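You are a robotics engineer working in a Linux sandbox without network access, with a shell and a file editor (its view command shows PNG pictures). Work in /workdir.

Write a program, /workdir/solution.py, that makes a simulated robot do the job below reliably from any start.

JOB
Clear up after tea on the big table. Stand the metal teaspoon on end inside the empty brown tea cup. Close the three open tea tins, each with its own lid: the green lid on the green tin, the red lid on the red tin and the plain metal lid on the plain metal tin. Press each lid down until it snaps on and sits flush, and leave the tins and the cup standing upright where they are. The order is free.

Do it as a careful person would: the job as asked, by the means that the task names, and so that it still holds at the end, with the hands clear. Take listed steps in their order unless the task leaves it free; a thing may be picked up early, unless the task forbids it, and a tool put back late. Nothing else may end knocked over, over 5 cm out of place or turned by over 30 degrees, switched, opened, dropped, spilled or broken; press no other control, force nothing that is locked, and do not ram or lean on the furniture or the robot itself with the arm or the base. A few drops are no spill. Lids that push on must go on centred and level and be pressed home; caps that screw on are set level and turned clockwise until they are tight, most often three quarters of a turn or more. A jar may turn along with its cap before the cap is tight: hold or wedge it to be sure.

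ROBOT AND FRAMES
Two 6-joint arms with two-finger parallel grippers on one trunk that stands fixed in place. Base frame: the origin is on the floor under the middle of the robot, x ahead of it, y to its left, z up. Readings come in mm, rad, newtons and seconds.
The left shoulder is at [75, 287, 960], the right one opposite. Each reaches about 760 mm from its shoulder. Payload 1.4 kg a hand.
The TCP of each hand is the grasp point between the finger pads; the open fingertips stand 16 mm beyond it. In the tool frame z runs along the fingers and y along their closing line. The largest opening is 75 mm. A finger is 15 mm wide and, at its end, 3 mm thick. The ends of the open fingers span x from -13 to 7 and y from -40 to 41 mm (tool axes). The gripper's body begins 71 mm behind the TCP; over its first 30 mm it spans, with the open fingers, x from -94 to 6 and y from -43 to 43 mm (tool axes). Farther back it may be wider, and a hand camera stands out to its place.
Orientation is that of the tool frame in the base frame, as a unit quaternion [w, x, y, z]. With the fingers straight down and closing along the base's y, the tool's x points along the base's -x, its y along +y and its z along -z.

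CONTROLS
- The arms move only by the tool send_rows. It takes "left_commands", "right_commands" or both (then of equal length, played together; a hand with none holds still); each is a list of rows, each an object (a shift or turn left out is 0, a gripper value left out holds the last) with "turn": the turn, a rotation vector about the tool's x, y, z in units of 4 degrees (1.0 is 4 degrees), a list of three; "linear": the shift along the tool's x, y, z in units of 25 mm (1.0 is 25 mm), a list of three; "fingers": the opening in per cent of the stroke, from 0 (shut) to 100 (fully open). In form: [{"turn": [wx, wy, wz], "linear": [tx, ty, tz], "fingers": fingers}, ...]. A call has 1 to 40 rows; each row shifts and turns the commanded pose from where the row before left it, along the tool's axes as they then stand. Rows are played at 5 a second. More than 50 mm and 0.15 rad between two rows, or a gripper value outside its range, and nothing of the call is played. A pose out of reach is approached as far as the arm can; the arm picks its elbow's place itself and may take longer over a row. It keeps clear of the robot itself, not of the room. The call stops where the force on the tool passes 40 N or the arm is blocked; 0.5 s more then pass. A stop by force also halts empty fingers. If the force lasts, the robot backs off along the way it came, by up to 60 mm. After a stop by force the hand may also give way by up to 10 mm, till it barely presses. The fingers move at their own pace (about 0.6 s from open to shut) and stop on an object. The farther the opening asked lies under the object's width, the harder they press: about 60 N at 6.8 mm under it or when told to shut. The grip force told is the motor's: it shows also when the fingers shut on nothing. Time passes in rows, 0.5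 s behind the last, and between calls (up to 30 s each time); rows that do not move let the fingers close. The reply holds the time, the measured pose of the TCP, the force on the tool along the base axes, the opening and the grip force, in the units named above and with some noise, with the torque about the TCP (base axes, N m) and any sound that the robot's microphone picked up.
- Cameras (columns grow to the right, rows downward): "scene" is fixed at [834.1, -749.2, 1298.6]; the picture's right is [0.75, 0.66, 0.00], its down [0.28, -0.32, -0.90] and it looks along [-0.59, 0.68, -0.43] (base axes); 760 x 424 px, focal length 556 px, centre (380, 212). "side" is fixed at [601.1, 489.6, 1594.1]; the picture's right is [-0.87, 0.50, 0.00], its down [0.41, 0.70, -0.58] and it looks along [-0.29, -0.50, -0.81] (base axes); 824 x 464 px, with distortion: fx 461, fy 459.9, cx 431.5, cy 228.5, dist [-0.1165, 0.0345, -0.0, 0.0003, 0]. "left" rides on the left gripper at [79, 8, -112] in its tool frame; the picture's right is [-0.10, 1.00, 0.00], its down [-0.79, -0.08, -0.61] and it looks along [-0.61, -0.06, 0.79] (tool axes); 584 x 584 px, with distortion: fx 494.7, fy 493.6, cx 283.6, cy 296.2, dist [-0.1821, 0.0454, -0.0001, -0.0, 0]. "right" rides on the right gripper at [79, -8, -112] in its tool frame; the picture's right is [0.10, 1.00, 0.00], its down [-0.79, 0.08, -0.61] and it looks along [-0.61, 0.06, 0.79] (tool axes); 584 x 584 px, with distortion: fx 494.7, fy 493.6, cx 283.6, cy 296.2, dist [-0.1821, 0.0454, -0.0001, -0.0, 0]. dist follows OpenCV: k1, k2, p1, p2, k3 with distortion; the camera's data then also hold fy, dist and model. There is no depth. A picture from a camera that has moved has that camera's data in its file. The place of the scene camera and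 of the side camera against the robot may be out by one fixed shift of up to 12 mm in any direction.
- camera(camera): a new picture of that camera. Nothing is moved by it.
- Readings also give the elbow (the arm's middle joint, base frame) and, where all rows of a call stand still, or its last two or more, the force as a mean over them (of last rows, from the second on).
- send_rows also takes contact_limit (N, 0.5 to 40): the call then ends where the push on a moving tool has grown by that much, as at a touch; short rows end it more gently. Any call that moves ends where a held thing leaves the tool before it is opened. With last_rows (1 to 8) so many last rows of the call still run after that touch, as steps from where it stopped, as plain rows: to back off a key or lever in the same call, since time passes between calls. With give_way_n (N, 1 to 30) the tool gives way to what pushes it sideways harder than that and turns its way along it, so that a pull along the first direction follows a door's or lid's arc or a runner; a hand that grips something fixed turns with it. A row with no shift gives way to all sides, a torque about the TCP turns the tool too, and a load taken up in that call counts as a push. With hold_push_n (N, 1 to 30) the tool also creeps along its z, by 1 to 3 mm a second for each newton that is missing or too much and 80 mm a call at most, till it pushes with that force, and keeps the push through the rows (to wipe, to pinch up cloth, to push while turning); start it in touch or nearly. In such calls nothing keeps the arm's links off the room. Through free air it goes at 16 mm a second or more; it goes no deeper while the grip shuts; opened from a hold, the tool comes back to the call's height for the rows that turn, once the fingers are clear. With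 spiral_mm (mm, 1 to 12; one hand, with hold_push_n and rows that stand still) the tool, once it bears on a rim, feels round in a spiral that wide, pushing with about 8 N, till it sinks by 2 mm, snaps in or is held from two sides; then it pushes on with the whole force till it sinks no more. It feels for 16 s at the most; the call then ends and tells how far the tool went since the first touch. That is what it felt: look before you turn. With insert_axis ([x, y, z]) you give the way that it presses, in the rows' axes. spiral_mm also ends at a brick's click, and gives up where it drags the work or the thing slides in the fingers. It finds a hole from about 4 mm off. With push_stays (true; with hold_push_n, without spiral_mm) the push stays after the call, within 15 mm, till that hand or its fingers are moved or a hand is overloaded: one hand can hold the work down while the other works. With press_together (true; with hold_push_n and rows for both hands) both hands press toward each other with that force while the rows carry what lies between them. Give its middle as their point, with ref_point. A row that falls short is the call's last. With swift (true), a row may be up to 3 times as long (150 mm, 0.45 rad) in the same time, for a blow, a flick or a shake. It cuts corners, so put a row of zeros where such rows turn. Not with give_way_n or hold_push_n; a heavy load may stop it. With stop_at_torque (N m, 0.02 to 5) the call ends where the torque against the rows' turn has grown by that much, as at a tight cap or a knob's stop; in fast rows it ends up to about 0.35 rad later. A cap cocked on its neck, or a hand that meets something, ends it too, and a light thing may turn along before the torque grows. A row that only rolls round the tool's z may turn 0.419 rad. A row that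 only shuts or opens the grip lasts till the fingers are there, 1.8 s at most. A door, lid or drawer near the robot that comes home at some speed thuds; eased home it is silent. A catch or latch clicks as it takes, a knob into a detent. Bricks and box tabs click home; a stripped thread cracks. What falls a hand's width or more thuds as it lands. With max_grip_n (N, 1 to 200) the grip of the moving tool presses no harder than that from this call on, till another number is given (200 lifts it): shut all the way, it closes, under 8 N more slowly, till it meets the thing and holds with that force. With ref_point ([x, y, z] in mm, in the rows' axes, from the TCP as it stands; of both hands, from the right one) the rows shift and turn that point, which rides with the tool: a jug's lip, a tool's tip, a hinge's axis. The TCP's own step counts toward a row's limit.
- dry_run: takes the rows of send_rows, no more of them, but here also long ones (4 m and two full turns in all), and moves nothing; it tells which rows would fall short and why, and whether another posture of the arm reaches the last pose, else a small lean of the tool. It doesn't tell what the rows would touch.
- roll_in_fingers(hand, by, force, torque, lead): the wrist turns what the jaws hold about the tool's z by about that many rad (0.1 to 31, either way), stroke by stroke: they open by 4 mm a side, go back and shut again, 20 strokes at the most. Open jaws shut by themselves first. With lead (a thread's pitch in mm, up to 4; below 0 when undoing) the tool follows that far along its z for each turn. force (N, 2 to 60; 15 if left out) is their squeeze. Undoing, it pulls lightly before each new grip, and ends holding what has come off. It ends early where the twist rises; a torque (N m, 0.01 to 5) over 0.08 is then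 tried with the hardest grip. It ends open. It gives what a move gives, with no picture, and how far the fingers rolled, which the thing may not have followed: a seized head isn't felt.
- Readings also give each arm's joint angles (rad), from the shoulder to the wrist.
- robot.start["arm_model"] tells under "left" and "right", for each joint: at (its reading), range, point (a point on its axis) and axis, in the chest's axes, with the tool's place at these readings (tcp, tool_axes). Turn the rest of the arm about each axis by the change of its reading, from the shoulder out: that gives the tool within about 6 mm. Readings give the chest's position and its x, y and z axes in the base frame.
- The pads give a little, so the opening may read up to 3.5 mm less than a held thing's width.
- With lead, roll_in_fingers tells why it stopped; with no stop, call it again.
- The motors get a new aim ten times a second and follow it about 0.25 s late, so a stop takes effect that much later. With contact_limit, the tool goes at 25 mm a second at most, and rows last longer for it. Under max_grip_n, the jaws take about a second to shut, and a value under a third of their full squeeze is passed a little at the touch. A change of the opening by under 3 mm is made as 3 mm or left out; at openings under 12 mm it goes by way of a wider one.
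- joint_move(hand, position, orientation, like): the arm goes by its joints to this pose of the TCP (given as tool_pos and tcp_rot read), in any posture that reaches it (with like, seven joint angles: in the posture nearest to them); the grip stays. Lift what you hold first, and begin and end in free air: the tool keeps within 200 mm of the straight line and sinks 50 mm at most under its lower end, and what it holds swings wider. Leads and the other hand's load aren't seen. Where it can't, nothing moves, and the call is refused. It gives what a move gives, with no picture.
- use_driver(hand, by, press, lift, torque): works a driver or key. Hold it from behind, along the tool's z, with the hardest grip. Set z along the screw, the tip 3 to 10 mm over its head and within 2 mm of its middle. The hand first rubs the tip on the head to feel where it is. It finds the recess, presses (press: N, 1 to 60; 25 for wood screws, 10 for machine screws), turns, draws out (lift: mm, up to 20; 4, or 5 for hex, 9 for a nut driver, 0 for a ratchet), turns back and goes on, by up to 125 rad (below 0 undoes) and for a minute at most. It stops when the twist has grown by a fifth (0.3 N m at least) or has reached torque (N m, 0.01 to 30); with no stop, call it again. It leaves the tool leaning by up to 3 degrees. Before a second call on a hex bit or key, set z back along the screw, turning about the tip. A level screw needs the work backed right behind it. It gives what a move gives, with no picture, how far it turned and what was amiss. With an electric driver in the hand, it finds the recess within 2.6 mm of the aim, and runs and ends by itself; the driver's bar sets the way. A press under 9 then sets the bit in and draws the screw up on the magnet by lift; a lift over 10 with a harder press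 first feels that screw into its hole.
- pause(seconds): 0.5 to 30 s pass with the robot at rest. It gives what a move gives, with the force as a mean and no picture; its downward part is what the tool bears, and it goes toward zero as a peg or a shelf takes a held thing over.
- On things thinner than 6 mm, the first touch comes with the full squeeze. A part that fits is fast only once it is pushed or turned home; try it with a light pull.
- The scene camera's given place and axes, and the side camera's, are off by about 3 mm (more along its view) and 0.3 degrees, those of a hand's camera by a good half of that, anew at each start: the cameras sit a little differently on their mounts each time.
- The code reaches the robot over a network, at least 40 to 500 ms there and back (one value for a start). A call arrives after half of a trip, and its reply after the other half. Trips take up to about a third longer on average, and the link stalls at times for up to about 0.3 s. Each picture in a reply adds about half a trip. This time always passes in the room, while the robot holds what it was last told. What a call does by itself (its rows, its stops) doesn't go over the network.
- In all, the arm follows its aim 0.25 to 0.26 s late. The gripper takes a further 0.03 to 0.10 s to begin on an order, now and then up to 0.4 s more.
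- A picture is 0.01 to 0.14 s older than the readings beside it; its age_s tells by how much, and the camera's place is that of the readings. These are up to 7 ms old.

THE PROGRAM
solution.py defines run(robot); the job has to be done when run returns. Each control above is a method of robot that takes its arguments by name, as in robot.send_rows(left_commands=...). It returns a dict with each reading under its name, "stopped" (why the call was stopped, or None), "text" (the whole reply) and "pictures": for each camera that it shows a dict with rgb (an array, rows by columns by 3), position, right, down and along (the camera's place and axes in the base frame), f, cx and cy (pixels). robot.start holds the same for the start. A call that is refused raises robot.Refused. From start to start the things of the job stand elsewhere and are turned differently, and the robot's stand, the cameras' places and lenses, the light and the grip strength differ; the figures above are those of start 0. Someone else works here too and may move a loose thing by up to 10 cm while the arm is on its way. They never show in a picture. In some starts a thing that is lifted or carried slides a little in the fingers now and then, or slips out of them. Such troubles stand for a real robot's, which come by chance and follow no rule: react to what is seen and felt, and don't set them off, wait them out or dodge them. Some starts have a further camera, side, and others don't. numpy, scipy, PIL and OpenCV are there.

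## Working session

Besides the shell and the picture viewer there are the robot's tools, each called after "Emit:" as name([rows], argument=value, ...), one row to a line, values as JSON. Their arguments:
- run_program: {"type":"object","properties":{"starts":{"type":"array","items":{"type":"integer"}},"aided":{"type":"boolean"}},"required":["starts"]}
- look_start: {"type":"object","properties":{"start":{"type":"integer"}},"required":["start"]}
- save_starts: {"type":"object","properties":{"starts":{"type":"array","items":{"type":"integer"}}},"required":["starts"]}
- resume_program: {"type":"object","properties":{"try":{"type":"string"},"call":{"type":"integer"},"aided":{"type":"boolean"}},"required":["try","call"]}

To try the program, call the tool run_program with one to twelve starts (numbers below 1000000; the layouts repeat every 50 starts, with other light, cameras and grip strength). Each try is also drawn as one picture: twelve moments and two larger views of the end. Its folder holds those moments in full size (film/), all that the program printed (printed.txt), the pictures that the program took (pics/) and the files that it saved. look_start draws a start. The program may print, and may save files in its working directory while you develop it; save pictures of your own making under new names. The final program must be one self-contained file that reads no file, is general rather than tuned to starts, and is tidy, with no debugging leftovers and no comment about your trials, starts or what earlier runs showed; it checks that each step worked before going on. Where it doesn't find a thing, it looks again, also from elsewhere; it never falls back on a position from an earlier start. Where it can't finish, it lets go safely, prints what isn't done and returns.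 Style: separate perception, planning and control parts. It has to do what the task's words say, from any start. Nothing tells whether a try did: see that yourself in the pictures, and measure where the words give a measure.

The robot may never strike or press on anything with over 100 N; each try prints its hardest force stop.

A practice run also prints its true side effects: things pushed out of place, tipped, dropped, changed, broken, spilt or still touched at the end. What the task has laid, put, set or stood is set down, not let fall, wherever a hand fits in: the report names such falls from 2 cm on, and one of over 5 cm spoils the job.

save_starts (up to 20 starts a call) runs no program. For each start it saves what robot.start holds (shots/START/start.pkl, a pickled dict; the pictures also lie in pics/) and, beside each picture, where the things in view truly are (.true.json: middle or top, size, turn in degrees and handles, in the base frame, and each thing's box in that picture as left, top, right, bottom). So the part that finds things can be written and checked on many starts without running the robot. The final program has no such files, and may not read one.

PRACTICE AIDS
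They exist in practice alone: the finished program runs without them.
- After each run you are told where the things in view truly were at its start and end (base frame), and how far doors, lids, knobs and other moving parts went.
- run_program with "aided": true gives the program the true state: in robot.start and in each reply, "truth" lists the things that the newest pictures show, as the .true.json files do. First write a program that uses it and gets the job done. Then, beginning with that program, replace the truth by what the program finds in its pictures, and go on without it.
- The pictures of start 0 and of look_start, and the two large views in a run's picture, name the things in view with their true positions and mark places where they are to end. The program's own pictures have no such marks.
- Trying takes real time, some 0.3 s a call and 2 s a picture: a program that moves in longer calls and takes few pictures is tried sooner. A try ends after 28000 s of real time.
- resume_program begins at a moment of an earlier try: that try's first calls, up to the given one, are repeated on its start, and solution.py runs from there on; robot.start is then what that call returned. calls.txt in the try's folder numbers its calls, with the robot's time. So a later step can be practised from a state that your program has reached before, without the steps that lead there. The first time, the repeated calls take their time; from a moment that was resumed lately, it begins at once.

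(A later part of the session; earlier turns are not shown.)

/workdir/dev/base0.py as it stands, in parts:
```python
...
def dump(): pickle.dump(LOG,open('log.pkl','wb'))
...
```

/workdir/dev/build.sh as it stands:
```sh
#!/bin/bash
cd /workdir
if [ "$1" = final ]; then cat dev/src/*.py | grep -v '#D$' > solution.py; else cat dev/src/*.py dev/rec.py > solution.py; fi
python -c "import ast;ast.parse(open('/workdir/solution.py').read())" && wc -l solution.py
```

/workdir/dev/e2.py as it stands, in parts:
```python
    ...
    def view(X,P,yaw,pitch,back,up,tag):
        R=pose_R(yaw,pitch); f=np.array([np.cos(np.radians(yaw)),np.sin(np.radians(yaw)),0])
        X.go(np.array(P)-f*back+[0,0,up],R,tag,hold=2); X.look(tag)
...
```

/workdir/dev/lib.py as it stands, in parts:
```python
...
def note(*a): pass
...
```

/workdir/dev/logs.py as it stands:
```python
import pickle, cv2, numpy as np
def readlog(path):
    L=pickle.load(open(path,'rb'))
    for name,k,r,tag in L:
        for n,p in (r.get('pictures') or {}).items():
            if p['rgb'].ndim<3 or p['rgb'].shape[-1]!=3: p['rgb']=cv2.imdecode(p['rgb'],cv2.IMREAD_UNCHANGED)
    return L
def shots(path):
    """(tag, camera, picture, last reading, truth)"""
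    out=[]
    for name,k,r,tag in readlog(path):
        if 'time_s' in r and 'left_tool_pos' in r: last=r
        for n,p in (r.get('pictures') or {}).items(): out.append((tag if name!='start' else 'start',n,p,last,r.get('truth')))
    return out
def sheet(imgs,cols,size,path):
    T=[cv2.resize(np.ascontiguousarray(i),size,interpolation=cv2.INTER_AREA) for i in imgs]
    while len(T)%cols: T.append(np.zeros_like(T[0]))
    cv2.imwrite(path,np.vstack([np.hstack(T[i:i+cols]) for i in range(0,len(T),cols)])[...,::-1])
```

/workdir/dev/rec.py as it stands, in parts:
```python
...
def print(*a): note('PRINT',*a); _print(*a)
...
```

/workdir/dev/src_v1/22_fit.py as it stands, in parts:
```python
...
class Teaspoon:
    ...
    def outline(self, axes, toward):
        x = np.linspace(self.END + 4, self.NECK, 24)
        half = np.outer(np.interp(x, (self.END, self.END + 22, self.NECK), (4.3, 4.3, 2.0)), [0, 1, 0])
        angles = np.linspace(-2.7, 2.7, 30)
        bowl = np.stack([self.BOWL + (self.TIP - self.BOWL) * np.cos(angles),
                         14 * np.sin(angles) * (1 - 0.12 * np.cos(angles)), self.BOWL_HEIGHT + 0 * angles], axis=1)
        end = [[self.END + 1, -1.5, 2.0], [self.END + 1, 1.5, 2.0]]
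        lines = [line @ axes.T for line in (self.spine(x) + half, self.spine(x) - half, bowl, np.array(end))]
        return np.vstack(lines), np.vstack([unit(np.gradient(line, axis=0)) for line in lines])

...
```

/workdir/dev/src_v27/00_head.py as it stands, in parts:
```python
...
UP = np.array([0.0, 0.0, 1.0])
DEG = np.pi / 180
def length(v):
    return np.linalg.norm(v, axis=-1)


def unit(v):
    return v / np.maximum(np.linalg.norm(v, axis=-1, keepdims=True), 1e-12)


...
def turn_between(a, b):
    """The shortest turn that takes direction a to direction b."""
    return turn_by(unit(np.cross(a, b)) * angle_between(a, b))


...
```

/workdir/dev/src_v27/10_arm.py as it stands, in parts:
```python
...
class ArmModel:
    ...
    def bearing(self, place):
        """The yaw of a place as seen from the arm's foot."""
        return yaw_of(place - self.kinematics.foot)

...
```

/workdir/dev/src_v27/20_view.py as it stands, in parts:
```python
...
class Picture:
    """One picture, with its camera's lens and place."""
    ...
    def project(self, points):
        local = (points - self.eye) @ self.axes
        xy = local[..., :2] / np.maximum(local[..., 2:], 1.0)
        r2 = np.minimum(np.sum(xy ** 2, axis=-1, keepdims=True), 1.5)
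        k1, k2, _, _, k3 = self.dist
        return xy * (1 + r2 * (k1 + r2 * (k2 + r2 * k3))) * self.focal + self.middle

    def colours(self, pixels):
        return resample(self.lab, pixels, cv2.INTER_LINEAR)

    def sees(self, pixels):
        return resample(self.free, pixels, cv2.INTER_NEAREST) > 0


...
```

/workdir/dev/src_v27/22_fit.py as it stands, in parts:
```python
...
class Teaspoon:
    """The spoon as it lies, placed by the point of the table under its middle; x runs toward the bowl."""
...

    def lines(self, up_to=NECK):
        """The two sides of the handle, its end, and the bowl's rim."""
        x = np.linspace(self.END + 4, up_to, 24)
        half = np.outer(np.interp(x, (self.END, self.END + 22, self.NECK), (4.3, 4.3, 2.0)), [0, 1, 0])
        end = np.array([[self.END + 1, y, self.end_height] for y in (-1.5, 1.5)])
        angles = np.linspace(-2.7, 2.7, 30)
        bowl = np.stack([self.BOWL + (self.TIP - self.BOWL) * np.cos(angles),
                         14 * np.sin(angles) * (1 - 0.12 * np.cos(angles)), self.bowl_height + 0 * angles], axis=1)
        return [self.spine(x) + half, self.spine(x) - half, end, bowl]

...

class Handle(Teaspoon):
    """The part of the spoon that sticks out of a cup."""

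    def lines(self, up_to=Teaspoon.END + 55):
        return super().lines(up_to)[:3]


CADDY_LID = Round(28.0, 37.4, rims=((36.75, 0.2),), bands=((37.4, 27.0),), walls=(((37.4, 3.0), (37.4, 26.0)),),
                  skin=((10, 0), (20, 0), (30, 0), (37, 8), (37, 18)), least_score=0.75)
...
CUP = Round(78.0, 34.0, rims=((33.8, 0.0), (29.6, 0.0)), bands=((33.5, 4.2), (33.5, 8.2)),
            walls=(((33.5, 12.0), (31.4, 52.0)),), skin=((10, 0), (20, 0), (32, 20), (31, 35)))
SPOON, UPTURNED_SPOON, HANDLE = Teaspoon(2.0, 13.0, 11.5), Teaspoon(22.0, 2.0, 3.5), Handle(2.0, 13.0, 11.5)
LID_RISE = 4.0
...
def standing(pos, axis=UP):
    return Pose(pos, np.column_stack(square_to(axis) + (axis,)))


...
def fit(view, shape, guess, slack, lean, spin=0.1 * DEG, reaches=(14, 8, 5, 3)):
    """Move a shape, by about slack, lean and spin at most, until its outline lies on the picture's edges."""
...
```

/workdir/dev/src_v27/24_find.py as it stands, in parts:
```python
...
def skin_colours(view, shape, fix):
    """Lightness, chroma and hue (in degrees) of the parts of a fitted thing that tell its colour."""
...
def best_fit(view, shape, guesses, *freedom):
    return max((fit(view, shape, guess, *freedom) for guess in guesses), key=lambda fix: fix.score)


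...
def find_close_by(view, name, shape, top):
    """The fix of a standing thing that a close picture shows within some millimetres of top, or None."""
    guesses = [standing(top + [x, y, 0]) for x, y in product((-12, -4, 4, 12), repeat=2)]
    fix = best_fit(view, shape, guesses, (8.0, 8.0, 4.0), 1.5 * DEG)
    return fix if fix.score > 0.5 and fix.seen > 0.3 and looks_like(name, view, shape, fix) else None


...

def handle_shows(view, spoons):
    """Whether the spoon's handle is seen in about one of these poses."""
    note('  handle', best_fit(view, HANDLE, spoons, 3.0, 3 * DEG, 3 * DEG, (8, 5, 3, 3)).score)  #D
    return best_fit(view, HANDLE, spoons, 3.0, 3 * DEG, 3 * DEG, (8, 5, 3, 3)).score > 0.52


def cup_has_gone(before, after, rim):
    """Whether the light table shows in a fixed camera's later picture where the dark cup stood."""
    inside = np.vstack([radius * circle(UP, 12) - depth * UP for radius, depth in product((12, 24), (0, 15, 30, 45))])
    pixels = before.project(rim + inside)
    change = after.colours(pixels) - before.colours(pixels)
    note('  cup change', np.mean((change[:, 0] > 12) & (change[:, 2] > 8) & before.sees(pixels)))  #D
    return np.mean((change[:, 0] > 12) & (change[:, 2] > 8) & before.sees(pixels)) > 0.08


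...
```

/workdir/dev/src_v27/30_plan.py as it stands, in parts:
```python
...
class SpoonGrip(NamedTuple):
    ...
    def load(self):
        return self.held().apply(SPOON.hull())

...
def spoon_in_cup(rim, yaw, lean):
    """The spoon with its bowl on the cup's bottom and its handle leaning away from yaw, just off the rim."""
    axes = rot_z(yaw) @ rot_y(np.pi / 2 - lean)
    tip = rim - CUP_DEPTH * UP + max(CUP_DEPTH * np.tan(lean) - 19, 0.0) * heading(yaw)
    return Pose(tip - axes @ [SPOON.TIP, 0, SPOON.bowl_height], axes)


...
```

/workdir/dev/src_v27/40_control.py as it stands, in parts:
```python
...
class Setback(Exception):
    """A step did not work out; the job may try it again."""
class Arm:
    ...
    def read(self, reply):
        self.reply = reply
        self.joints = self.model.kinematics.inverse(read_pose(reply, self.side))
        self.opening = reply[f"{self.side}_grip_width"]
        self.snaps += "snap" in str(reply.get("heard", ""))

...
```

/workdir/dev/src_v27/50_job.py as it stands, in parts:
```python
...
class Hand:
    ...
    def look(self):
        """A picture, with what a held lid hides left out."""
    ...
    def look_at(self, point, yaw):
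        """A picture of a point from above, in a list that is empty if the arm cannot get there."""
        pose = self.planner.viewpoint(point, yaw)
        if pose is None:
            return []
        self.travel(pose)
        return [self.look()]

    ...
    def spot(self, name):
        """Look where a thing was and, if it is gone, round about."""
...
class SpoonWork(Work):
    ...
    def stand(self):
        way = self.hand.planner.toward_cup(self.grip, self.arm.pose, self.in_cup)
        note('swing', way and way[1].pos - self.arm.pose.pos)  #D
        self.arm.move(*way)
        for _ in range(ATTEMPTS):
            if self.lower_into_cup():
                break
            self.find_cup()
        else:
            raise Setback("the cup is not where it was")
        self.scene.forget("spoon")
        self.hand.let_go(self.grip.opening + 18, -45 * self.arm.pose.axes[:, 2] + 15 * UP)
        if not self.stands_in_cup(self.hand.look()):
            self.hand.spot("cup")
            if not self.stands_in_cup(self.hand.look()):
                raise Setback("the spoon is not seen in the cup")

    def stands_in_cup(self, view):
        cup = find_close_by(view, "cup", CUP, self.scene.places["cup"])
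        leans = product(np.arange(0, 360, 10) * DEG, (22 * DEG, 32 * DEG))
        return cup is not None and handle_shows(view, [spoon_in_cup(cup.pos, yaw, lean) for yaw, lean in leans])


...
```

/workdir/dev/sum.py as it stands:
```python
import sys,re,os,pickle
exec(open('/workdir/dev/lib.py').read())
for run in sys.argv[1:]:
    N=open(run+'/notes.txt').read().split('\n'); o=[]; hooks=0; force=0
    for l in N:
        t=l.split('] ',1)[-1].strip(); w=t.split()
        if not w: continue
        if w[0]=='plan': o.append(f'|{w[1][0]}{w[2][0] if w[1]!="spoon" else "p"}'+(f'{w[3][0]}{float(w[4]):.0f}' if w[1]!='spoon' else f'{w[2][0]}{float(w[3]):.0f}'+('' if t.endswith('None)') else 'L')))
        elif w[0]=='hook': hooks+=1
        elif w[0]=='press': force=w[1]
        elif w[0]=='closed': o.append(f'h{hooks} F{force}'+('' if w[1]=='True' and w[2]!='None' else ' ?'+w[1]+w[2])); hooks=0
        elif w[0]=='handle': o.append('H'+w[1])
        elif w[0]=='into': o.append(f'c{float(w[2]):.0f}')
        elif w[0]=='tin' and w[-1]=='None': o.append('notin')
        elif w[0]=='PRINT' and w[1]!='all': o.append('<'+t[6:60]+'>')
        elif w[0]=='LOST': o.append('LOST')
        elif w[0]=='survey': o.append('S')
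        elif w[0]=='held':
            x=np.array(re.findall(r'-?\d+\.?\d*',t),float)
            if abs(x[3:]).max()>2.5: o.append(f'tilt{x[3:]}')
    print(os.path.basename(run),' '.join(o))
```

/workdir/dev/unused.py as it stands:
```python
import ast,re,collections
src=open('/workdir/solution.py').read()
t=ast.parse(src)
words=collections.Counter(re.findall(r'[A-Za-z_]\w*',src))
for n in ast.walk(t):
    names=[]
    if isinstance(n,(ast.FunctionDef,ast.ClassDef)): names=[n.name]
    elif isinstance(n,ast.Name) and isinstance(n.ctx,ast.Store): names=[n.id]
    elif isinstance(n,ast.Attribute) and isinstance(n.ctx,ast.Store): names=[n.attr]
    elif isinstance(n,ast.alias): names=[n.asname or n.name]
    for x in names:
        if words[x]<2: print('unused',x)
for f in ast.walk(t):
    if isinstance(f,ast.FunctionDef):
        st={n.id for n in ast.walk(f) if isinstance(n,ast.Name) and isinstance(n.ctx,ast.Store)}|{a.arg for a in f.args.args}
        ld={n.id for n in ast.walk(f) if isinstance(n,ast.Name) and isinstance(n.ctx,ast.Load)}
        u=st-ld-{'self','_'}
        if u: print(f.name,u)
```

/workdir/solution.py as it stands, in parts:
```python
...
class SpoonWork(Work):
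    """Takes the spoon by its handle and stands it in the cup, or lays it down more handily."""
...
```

```bash
cd /workdir && cat > dev/cups.py <<'E'
exec(open('/workdir/dev/lib.py').read())
import json
def mk(rgb,d):
    v=Picture(dict(rgb=rgb,position=d['eye'],right=d['axes'][:,0],down=d['axes'][:,1],along=d['axes'][:,2],f=d['focal'][0],fy=d['focal'][1],cx=d['middle'][0]+.5,cy=d['middle'][1]+.5,dist=d['dist'])); v.rgb=rgb
    return v
def hard():
    out=[]
    for n in (187,190,201):
        j=json.load(open(f'/workdir/runs/030_start46/pics/{n}_left.json')); j['rgb']=cv2.imread(f'/workdir/runs/030_start46/pics/{n}_left.png')[...,::-1].copy()
        v=Picture(j); v.rgb=j['rgb']
        f=best_fit(v,CUP,[standing(np.array([546+x,350+y,818.])) for x,y in product(range(-32,33,8),repeat=2)],10.,4*DEG)
        R=turn_between(f.axis,UP); v.eye=f.pos+R@(v.eye-f.pos); v.axes=R@v.axes
        out.append((v,dict(run='46',i=n,pos=True,cup=f.pos,op=0)))
    return out
def cases():
    yield from hard()
    for d in pickle.load(open('/tmp/cup0.pkl','rb'))+pickle.load(open('/tmp/cup1.pkl','rb')):
        v=mk(cv2.imdecode(d['png'],-1),d); v.free=cv2.imdecode(d['free'],-1); yield v,d
E
cat > dev/t66.py <<'E'
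exec(open('/workdir/dev/cups.py').read())
def old(v,rim):
    return best_fit(v,HANDLE,[spoon_in_cup(rim,y,l) for y,l in product(np.arange(0,360,10)*DEG,(22*DEG,32*DEG))],3.0,3*DEG,3*DEG,(8,5,3,3)).score
def ridge(v,rim,a=8,b=45,q=30):
    H=np.array(list(product(np.arange(0,360,3),np.arange(-40,41,10),np.arange(14,44,6))))*DEG
    at,way,lean=H[:,0],H[:,0]+H[:,1],H[:,2]
    foot=rim+28*np.column_stack([np.cos(at),np.sin(at),0*at])
    d=np.column_stack([np.sin(lean)*np.cos(way),np.sin(lean)*np.sin(way),np.cos(lean)])
    line=foot[:,None]+np.linspace(a,b,12)[:,None]*d[:,None]
    side=unit(np.cross(d,v.eye-foot))[:,None]
    px=v.project(line+np.array([0,-7,7])[:,None,None,None]*side)
    c,l,r=v.colours(px); ok=v.sees(px).all(0)
    con=(np.minimum(length(c-l),length(c-r))-0.5*length(l-r))*ok
    out=length(px[0][:,-1]-px[0][:,0])>20
    return (np.percentile(con,q,axis=1)*out).max()
R=[]
for k,(v,d) in enumerate(cases()):
    if k%2!=int(sys.argv[1]): continue
    R.append((d['run'],d['i'],d['pos'],d['op'],old(v,d['cup']),ridge(v,d['cup']),ridge(v,d['cup'],4,40,20),ridge(v,d['cup'],10,50,50)))
pickle.dump(R,open(f'/tmp/r{sys.argv[1]}.pkl','wb'))
E
export OMP_NUM_THREADS=1 OPENBLAS_NUM_THREADS=1; (timeout 570 python dev/t66.py 0 & timeout 570 python dev/t66.py 1 & wait) 2>&1 | tail; python - <<'E'
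import pickle,numpy as np
np.set_printoptions(precision=2,suppress=True,linewidth=200)
R=pickle.load(open('/tmp/r0.pkl','rb'))+pickle.load(open('/tmp/r1.pkl','rb'))
for k in range(4,8):
    for nm,sel in (('first',lambda r:r[2] and r[3]>0),('empty',lambda r:not r[2])):
        print(k,nm,np.percentile([r[k] for r in R if sel(r)],[0,2,5,10,25,50,75,90,95,98,100]))
print([(r[1],np.round(r[4:],2)) for r in R if r[0]=='46'])
E
```

```text
4 first [0.36 0.39 0.42 0.5  0.69 0.76 0.8  0.84 0.86 0.88 0.89]
4 empty [0.11 0.2  0.22 0.23 0.28 0.43 0.75 0.87 0.9  0.91 0.93]
5 first [ 1.67  4.64  6.78  8.78 14.3  23.51 38.07 46.99 59.38 65.98 68.89]
5 empty [ 0.    0.    0.    0.2   0.45  0.97  1.94  3.53  6.31  9.41 21.47]
6 first [ 1.27  1.79  5.49  7.   12.03 19.63 35.2  41.26 55.93 62.88 66.11]
6 empty [ 0.    0.    0.    0.    0.19  0.48  1.12  2.1   2.99  4.98 15.77]
7 first [ 6.93  7.76  9.31 10.97 19.69 30.15 40.42 51.16 64.78 70.69 75.7 ]
7 empty [ 0.    0.    0.29  0.63  1.18  2.53  4.11  7.02 14.48 19.84 31.51]
[(187, array([ 0.37, 29.58, 25.33, 34.2 ])), (201, array([ 0.82, 18.03, 17.84, 18.61])), (190, array([ 0.74, 21.87, 19.26, 24.41]))]
```

```bash
cd /workdir && cat > dev/t67.py <<'E'
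exec(open('/workdir/dev/cups.py').read())
R=pickle.load(open('/tmp/r0.pkl','rb'))+pickle.load(open('/tmp/r1.pkl','rb'))
bad=sorted([r for r in R if r[2]],key=lambda r:r[6])[:6]+sorted([r for r in R if not r[2]],key=lambda r:-r[6])[:6]+sorted([r for r in R if not r[2]],key=lambda r:-r[4])[:6]
I={}
for v,d in cases():
    if d['run']=='46':
        f=find_close_by(v,'cup',CUP,d['cup']); g=fit(v,CUP,standing(d['cup']),8.,1.5*DEG); l,c,h=skin_colours(v,CUP,g)
        print(d['i'],f is not None,round(g.score,2),np.median(l),np.median(h))
    for r in bad:
        if (r[0],r[1])==(d['run'],d['i']):
            p=v.project(d['cup'][None]+15*UP)[0]; s=int(90*494/length(d['cup']-v.eye))
            im=cv2.resize(cv2.getRectSubPix(np.ascontiguousarray(v.rgb),(2*s,2*s),(float(p[0]),float(p[1]))),(240,240))
            cv2.putText(im,f'{r[0][1:3]}/{r[0][9:]} {r[1]} o{r[4]:.2f} r{r[6]:.1f}',(2,14),0,.5,(255,255,0),1); I[r[:2]]=im
sheet([I[r[:2]] for r in bad],6,(240,240),'/tmp/s.png')
E
python dev/t67.py
```

```text
187 True 0.8 4.4739065 61.206436
190 True 0.77 8.49719 64.92648
201 True 0.82 9.5415325 63.485195
```

View /tmp/s.png

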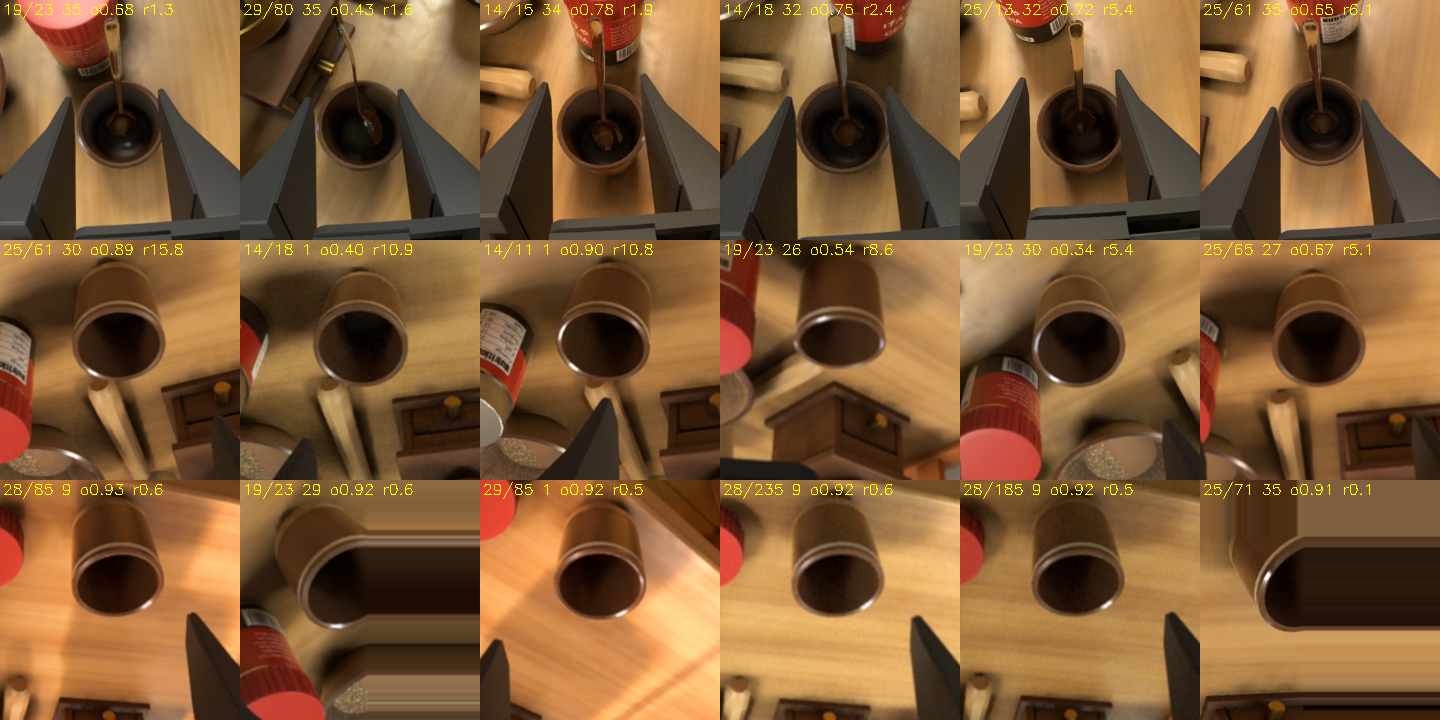

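```bash
cd /workdir && cat > dev/t68.py <<'E'
exec(open('/workdir/dev/cups.py').read())
H=np.array(list(product(np.arange(0,360,3),np.arange(-40,41,10),np.arange(14,44,6))))*DEG
at,way,lean=H[:,0],H[:,0]+H[:,1],H[:,2]
def ridges(v,rim):
    foot=rim+28*np.column_stack([np.cos(at),np.sin(at),0*at])
    d=np.column_stack([np.sin(lean)*np.cos(way),np.sin(lean)*np.sin(way),np.cos(lean)])
    S=np.arange(-24,51,3.)
    line=foot[:,None]+S[:,None]*d[:,None]
    side=unit(np.cross(d,v.eye-foot))[:,None]
    px=v.project(line+np.array([0,-7,7,-5,5])[:,None,None,None]*side)
    C=v.colours(px); ok=v.sees(px).all(0); c=C[0]; res={}
    ang=length(np.cross(d,unit(v.eye-foot)))
    for w,(l,r) in (('7',C[1:3]),('5',C[3:5])):
        for m,con in (('box',length(c-np.clip(c,np.minimum(l,r),np.maximum(l,r)))),):
            con=con*ok
            for a,b in ((6,45),(0,36),(-12,45),(-24,45)):
                for q in (15,30,50):
                    for least in (0.2,0.35):
                        res[w,m,a,b,q,least]=(np.percentile(con[:,(S>=a)&(S<=b)],q,axis=1)*(ang>least)).max()
    return res
R=[(d['run'],d['i'],d['pos'],d['op'],ridges(v,d['cup'])) for k,(v,d) in enumerate(cases()) if k%2==int(sys.argv[1])]
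pickle.dump(R,open(f'/tmp/r{sys.argv[1]}.pkl','wb'))
E
export OMP_NUM_THREADS=1 OPENBLAS_NUM_THREADS=1; (timeout 570 python dev/t68.py 0 & timeout 570 python dev/t68.py 1 & wait) 2>&1 | tail; python - <<'E'
import pickle,numpy as np
np.set_printoptions(precision=1,suppress=True,linewidth=200)
R=pickle.load(open('/tmp/r0.pkl','rb'))+pickle.load(open('/tmp/r1.pkl','rb'))
o=[]
for k in R[0][4]:
    P=np.array([r[4][k] for r in R if r[2]]); N=np.array([r[4][k] for r in R if not r[2]])
    o.append((np.mean(P[:,None]<=N),k,np.percentile(P,[0,2,5,10,25,50]),np.percentile(N,[50,90,95,98,99,100])))
for e in sorted(o,key=lambda e:e[0])[:8]: print('%.4f'%e[0],*e[1:])
E
```

```text
0.0001 ('5', 'box', -12, 45, 50, 0.35) [ 9.7 13.4 14.5 16.1 18.6 26.1] [ 2.3  4.6  5.6  8.3  9.7 11.7]
0.0001 ('5', 'box', -24, 45, 50, 0.2) [ 9.8 12.4 14.1 15.3 18.2 23.2] [ 2.6  4.8  6.3  7.8  8.6 11.3]
0.0001 ('5', 'box', -24, 45, 50, 0.35) [ 9.8 12.4 14.1 15.3 18.2 23.2] [ 2.   4.   4.5  6.7  8.6 11.3]
0.0004 ('5', 'box', -12, 45, 50, 0.2) [ 9.7 13.4 14.5 16.1 19.  26.1] [ 3.   7.   8.1  9.7 10.9 14.5]
0.0006 ('7', 'box', -24, 45, 30, 0.35) [ 3.8  5.5  6.3  7.4 11.7 15.1] [1.5 3.2 3.8 4.  4.6 5.1]
0.0006 ('5', 'box', -24, 45, 30, 0.35) [ 2.5  4.2  6.6  7.6 12.1 15.1] [0.9 2.  2.5 3.  3.1 3.4]
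0.0010 ('5', 'box', -24, 45, 15, 0.35) [ 1.1  2.6  4.2  6.   9.2 12. ] [0.5 1.  1.2 1.6 2.1 2.3]
0.0014 ('7', 'box', -24, 45, 50, 0.35) [ 8.2  9.8 13.3 14.9 19.5 24.6] [ 3.   5.3  6.1  8.2 12.4 16.4]
```

```bash
cd /workdir && python - <<'E'
def sub(f,a,b):
    s=open(f).read(); assert s.count(a)==1,(f,a,s.count(a)); open(f,'w').write(s.replace(a,b))
s=open('dev/src/24_find.py').read()
a=s.index('def handle_shows'); b=s.index('def cup_has_gone')
open('dev/src/24_find.py','w').write(s[:a]+'''def handle_shows(view, rim):
    """Whether a thin line, the spoon's handle, rises out of the cup and over its rim, at any place and slant."""
    at, skew, lean = np.array(list(product(range(0, 360, 3), range(-40, 41, 10), range(14, 44, 6)))).T * DEG
    rests = rim + 28 * np.column_stack([np.cos(at), np.sin(at), 0 * at])
    slants = np.column_stack([np.sin(lean) * np.cos(at + skew), np.sin(lean) * np.sin(at + skew), np.cos(lean)])
    sideways = np.cross(slants, unit(view.eye - rests))
    lines = rests[:, None] + np.arange(-24, 46, 3)[:, None] * slants[:, None]
    pixels = view.project(lines + np.multiply.outer([0, -5, 5], unit(sideways))[:, :, None])
    middle, *sides = view.colours(pixels)
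    contrast = length(middle - np.clip(middle, np.minimum(*sides), np.maximum(*sides))) * view.sees(pixels).all(axis=0)
    note('  handle', float(np.median(contrast[length(sideways) > 0.35], axis=1).max()))  #D
    return np.median(contrast[length(sideways) > 0.35], axis=1).max() > 10


'''+s[b:])
sub('dev/src/22_fit.py','''class Handle(Teaspoon):
    """The part of the spoon that sticks out of a cup."""

    def lines(self, up_to=Teaspoon.END + 55):
        return super().lines(up_to)[:3]


''','')
sub('dev/src/22_fit.py','def lines(self, up_to=NECK):','def lines(self):')
sub('dev/src/22_fit.py','np.linspace(self.END + 4, up_to, 24)','np.linspace(self.END + 4, self.NECK, 24)')
sub('dev/src/22_fit.py','SPOON, UPTURNED_SPOON, HANDLE = Teaspoon(2.0, 13.0, 11.5), Teaspoon(22.0, 2.0, 3.5), Handle(2.0, 13.0, 11.5)','SPOON, UPTURNED_SPOON = Teaspoon(2.0, 13.0, 11.5), Teaspoon(22.0, 2.0, 3.5)')
sub('dev/src/50_job.py','''        if not self.stands_in_cup(self.hand.look()):
            self.hand.spot("cup")
            if not self.stands_in_cup(self.hand.look()):
                raise Setback("the spoon is not seen in the cup")

    def stands_in_cup(self, view):
        cup = find_close_by(view, "cup", CUP, self.scene.places["cup"])
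        leans = product(np.arange(0, 360, 10) * DEG, (22 * DEG, 32 * DEG))
        return cup is not None and handle_shows(view, [spoon_in_cup(cup.pos, yaw, lean) for yaw, lean in leans])
''','''        if not any(self.stands_in_cup(view) for view in self.views_of_cup()):
            raise Setback("the spoon is not seen in the cup")

    def views_of_cup(self):
        """Pictures of the cup, taken as they are asked for: from where the hand is, then from other sides."""
        yield self.hand.look()
        self.hand.spot("cup")
        rim = self.scene.places["cup"]
        for turn in (0.0, 0.5, -0.5):
            yield from self.hand.look_at(rim, self.arm.model.bearing(rim) + turn)

    def stands_in_cup(self, view):
        cup = find_close_by(view, "cup", CUP, self.scene.places["cup"])
        note('  cup seen', cup is not None)  #D
        return cup is not None and handle_shows(view, cup.pos)
''')
E
cat > dev/t69.py <<'E'
exec(open('/workdir/dev/cups.py').read())
import collections
c=collections.Counter(); t=time.time()
for v,d in cases():
    s=bool(handle_shows(v,d['cup'])); c['filled' if d['pos'] else 'empty',s]+=1
    if s!=d['pos'] or d['run']=='46': print(d['run'],d['i'],d['pos'],s)
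print(dict(c),round(time.time()-t))
E
python dev/t69.py; grep -n 'HANDLE\b' dev/src/*; bash dev/build.sh && cp -r dev/src dev/src_v28
```

```text
46 187 True True
46 190 True True
46 201 True True
029_start80 26 False True
029_start80 35 True False
014_start11 1 False True
{('filled', True): 86, ('empty', False): 272, ('empty', True): 2, ('filled', False): 1} 16
1788 solution.py
```

```bash
cd /workdir && cat >> solution.py <<'E'
_v=SpoonWork.views_of_cup
def _all(self):
    vs=list(_v(self)); [self.stands_in_cup(v) for v in vs]; return vs
SpoonWork.views_of_cup=_all
E
python -c "import solution"
```

```text
(no output)
```

Emit:
run_program(starts=[46,80,99,135], aided=true)

```text
start 46: the program ran to its end; ended at 291 s after 159 calls; force stops 0; side effects: none; picture: runs/031_start46/film.png
truly, at the start (base frame, mm): tea caddy middle [560.0, -148.0, 794.0], turned -78.0 degrees; tea caddy middle [546.0, 135.0, 794.0], turned 15.0 degrees; tea tin middle [585.0, 26.0, 805.0], turned 27.0 degrees; teaspoon middle [435.0, 13.0, 747.0], turned -41.0 degrees; brown tea cup middle [546.0, 350.0, 779.0], turned -17.0 degrees; tea caddy lid middle [450.0, 140.0, 754.0], turned 90.0 degrees; tea caddy lid middle [450.0, -240.0, 754.0], turned 90.0 degrees; tea tin lid middle [440.0, -120.0, 754.0], turned 90.0 degrees
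truly, at the end (base frame, mm): tea caddy middle [556.0, -147.0, 794.0], turned -78.0 degrees; tea caddy middle [544.0, 138.0, 794.0], turned 11.0 degrees; tea tin middle [584.0, 27.0, 805.0], turned 27.0 degrees; teaspoon middle [551.0, 377.0, 813.0], turned -103.0 degrees; brown tea cup middle [546.0, 350.0, 779.0], turned -17.0 degrees; tea caddy lid middle [544.0, 138.0, 839.0], turned 83.0 degrees
truly, parts that move: coffee mill crank turns from 0 (shut) to 360 (open) degrees: -0 at the start, -0 to -0 on the way, -0 at the end; coffee mill drawer slides from 0 (shut) to 70 (open) mm: -0 at the start, -0 to -0 on the way, -0 at the end; pickle press screw turns from 0 (shut) to 2160 (open) degrees: 0 at the start, 0 to 0 on the way, 0 at the end; pickle press spindle slides from 0 (shut) to 121 (open) mm: 0 at the start, 0 to 0 on the way, 0 at the end; pickle press plate slides from 0 (shut) to 25 (open) mm: -0 at the start, -0 to -0 on the way, -0 at the end; takoyaki griddle switch turns from 0 (shut) to 20 (open) degrees: -0 at the start, -0 to -0 on the way, -0 at the end; toaster browning dial turns from 0 (shut) to 250 (open) degrees: 100 at the start, 100 to 100 on the way, 100 at the end
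all done

start 80: the program ran to its end; ended at 470 s after 257 calls; force stops 0; side effects: none; picture: runs/031_start80/film.png
truly, at the start (base frame, mm): tea caddy middle [505.0, -189.0, 794.0], turned -131.0 degrees; tea caddy middle [529.0, 180.0, 794.0], turned 89.0 degrees; tea tin middle [475.0, -12.0, 805.0], turned 179.0 degrees; teaspoon middle [446.0, 102.0, 747.0], turned 175.0 degrees; brown tea cup middle [570.0, 402.0, 779.0], turned 46.0 degrees; tea caddy lid middle [400.0, 190.0, 754.0], turned 90.0 degrees; tea tin lid middle [390.0, -70.0, 754.0], turned 90.0 degrees; tea caddy lid middle [400.0, -190.0, 754.0], turned 90.0 degrees; coffee mill crank middle [690.0, 302.0, 907.0], turned to -0.0 degrees (shut 0.0, open 360.0); takoyaki griddle switch middle [611.0, -290.0, 770.0], turned to -0.0 degrees (shut 0.0, open 20.0)
truly, at the end (base frame, mm): tea caddy middle [497.0, -190.0, 794.0], turned -127.0 degrees; tea caddy middle [523.0, 182.0, 794.0], turned 81.0 degrees; tea tin middle [476.0, -14.0, 805.0], turned 175.0 degrees; teaspoon middle [584.0, 383.0, 814.0], turned 121.0 degrees; brown tea cup middle [570.0, 402.0, 779.0], turned 46.0 degrees; tea caddy lid middle [497.0, -190.0, 839.0], turned 95.0 degrees; tea caddy lid middle [523.0, 182.0, 839.0], turned 94.0 degrees; takoyaki griddle switch middle [611.0, -290.0, 770.0], turned to -0.0 degrees (shut 0.0, open 20.0)
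truly, parts that move: coffee mill crank turns from 0 (shut) to 360 (open) degrees: -0 at the start, -0 to -0 on the way, -0 at the end; takoyaki griddle switch turns from 0 (shut) to 20 (open) degrees: -0 at the start, -0 to -0 on the way, -0 at the end; coffee mill drawer slides from 0 (shut) to 70 (open) mm: -0 at the start, -0 to -0 on the way, -0 at the end; pickle press screw turns from 0 (shut) to 2160 (open) degrees: 0 at the start, 0 to 0 on the way, 0 at the end; pickle press spindle slides from 0 (shut) to 121 (open) mm: 0 at the start, 0 to 0 on the way, 0 at the end; portable gas stove gas pointer turns from 0 (shut) to 60 (open) degrees: -0 at the start, -0 to -0 on the way, -0 at the end; toaster browning dial turns from 0 (shut) to 250 (open) degrees: 100 at the start, 100 to 100 on the way, 100 at the end; pickle press plate slides from 0 (shut) to 25 (open) mm: -0 at the start, -0 to -0 on the way, -0 at the end
spoon: the spoon is not where it was
spoon: stopped in row 5 (left hand): the held thing left the tool; the commanded pose is now the measured one
all done

start 99: the program ran to its end; ended at 338 s after 159 calls; force stops 0; side effects: none; picture: runs/031_start99/film.png
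truly, at the start (base frame, mm): tea caddy middle [530.0, -272.0, 794.0], turned 178.0 degrees; tea caddy middle [497.0, 30.0, 794.0], turned -66.0 degrees; tea tin middle [541.0, -167.0, 805.0], turned 161.0 degrees; teaspoon middle [394.0, -43.0, 747.0], turned -89.0 degrees; brown tea cup middle [380.0, 208.0, 779.0], turned 52.0 degrees; tea caddy lid middle [400.0, 90.0, 754.0], turned 90.0 degrees; tea tin lid middle [390.0, -170.0, 754.0], turned 90.0 degrees; tea caddy lid middle [400.0, -290.0, 754.0], turned 90.0 degrees
truly, at the end (base frame, mm): tea caddy middle [529.0, -273.0, 794.0], turned -178.0 degrees; tea caddy middle [494.0, 30.0, 794.0], turned -61.0 degrees; tea tin middle [539.0, -167.0, 805.0], turned 160.0 degrees; teaspoon middle [386.0, 224.0, 804.0], turned -104.0 degrees; brown tea cup middle [380.0, 207.0, 779.0], turned 52.0 degrees; tea caddy lid middle [529.0, -273.0, 839.0], turned 91.0 degrees; tea tin lid middle [539.0, -167.0, 861.0], turned 84.0 degrees; takoyaki griddle switch middle [611.0, -390.0, 770.0], turned to -0.0 degrees (shut 0.0, open 20.0)
truly, parts that move: takoyaki griddle switch turns from 0 (shut) to 20 (open) degrees: -0 at the start, -0 to -0 on the way, -0 at the end; coffee mill crank turns from 0 (shut) to 360 (open) degrees: -0 at the start, -0 to -0 on the way, -0 at the end; coffee mill drawer slides from 0 (shut) to 70 (open) mm: -0 at the start, -0 to -0 on the way, -0 at the end; pickle press screw turns from 0 (shut) to 2160 (open) degrees: 0 at the start, 0 to 0 on the way, 0 at the end; pickle press plate slides from 0 (shut) to 25 (open) mm: -0 at the start, -0 to -0 on the way, -0 at the end; pickle press spindle slides from 0 (shut) to 121 (open) mm: 0 at the start, 0 to 0 on the way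, 0 at the end
all done

start 135: the program ran to its end; ended at 308 s after 167 calls; force stops 0; side effects: none; picture: runs/031_start135/film.png
truly, at the start (base frame, mm): tea caddy middle [349.0, -173.0, 794.0], turned -69.0 degrees; tea caddy middle [537.0, 37.0, 794.0], turned 49.0 degrees; tea tin middle [441.0, -121.0, 805.0], turned 135.0 degrees; teaspoon middle [388.0, 66.0, 747.0], turned -22.0 degrees; brown tea cup middle [573.0, 267.0, 779.0], turned -112.0 degrees; tea caddy lid middle [255.0, -99.0, 754.0], turned 45.0 degrees; tea tin lid middle [332.0, -7.0, 754.0], turned 45.0 degrees; takoyaki griddle switch middle [333.0, -319.0, 770.0], turned to -0.0 degrees (shut 0.0, open 20.0); tea caddy lid middle [523.0, 170.0, 754.0], turned 45.0 degrees; takoyaki griddle middle [445.0, -332.0, 775.0], turned -135.0 degrees; green tea cup middle [559.0, -148.0, 779.0], turned 45.0 degrees
truly, at the end (base frame, mm): tea caddy middle [347.0, -167.0, 794.0], turned -78.0 degrees; tea caddy middle [538.0, 34.0, 794.0], turned 57.0 degrees; tea tin middle [441.0, -121.0, 805.0], turned 135.0 degrees; teaspoon middle [578.0, 243.0, 809.0], turned 103.0 degrees; brown tea cup middle [573.0, 267.0, 779.0], turned -112.0 degrees; portable gas stove middle [219.0, -629.0, 785.0], turned -135.0 degrees; takoyaki griddle switch middle [333.0, -319.0, 770.0], turned to -0.0 degrees (shut 0.0, open 20.0); portable gas stove cartridge lever middle [87.0, -558.0, 785.0], slid to 0.0 (shut 0.0, open 30.0); takoyaki griddle middle [445.0, -332.0, 775.0], turned -135.0 degrees; tea caddy lid middle [347.0, -167.0, 839.0], turned 52.0 degrees; dumpling dish middle [523.0, -608.0, 751.0], turned 45.0 degrees; tea tin lid middle [441.0, -121.0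, 861.0], turned 35.0 degrees; takoyaki griddle cord middle [628.0, -537.0, 753.0]
truly, parts that move: takoyaki griddle switch turns from 0 (shut) to 20 (open) degrees: -0 at the start, -0 to -0 on the way, -0 at the end; portable gas stove cartridge lever slides from 0 (shut) to 30 (open) mm: 0 at the start, 0 to 0 on the way, 0 at the end; coffee mill crank turns from 0 (shut) to 360 (open) degrees: -0 at the start, -0 to -0 on the way, -0 at the end; coffee mill drawer slides from 0 (shut) to 70 (open) mm: -0 at the start, -0 to -0 on the way, -0 at the end
all done
```

```bash
cd /workdir && python dev/sum.py runs/031* | cut -c1-220; grep -c 'cup seen False' runs/031*/notes.txt; bash dev/build.sh final && awk 'length>120{print FILENAME": "FNR": "length}' solution.py; grep -n 'note(\|#D\|REC\|truth\|open(\|_all\b' solution.py; python dev/unused.py; python -c "import solution; print('ok')"; cp solution.py dev/final_v28.py; ls runs | sed 's/.*start//' | sort -nu | awk '$1>=100' | paste -s
```

```text
031_start135 S |mll16 h5 F19 |rll14 h7 F22 |gll14 h5 F25 |spl15 c15 H30.85 H25.67 H16.16 H36.25 H30.85
031_start46 S |glr16 tilt[ 0.5  3.6 -0.4] h6 F19 |rll15 h7 F16 |mll13 h5 F16 |spl15 c15 H15.72 H30.55 H22.11 H20.85 H15.72
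031_start80 S |glr17 h7 F22 |rll17 h5 F19 |mlr16 h6 F19 |spr10L <spoon: the spoon is not where it was> |spr12L |spl13 c15 LOST <spoon: stopped in row 5 (left hand): the held thing le> S |spl8L |spl15 c15 H11.78 H14.18 H8
031_start99 S |glr16 h6 F16 |mlr17 h6 F16 |rll11 h6 F13 |spl16 c16 H25.11 H34.12 H20.94 H20.29 H25.11
runs/031_start135/notes.txt:0
runs/031_start46/notes.txt:0
runs/031_start80/notes.txt:0
runs/031_start99/notes.txt:0
1730 solution.py
unused __enter__
unused __exit__
outline {'toward'}
__exit__ {'trace', 'setback'}
ok
103	117	121	126	135	185	235	285	335
```

```bash
cd /workdir && cmp solution.py dev/final_v28.py && wc -l solution.py && grep -n "open(\|#D\|pickle\|np.load\|imread" solution.py | head; ls runs | tail -5
```

```text
1730 solution.py
030_start49
031_start135
031_start46
031_start80
031_start99
```

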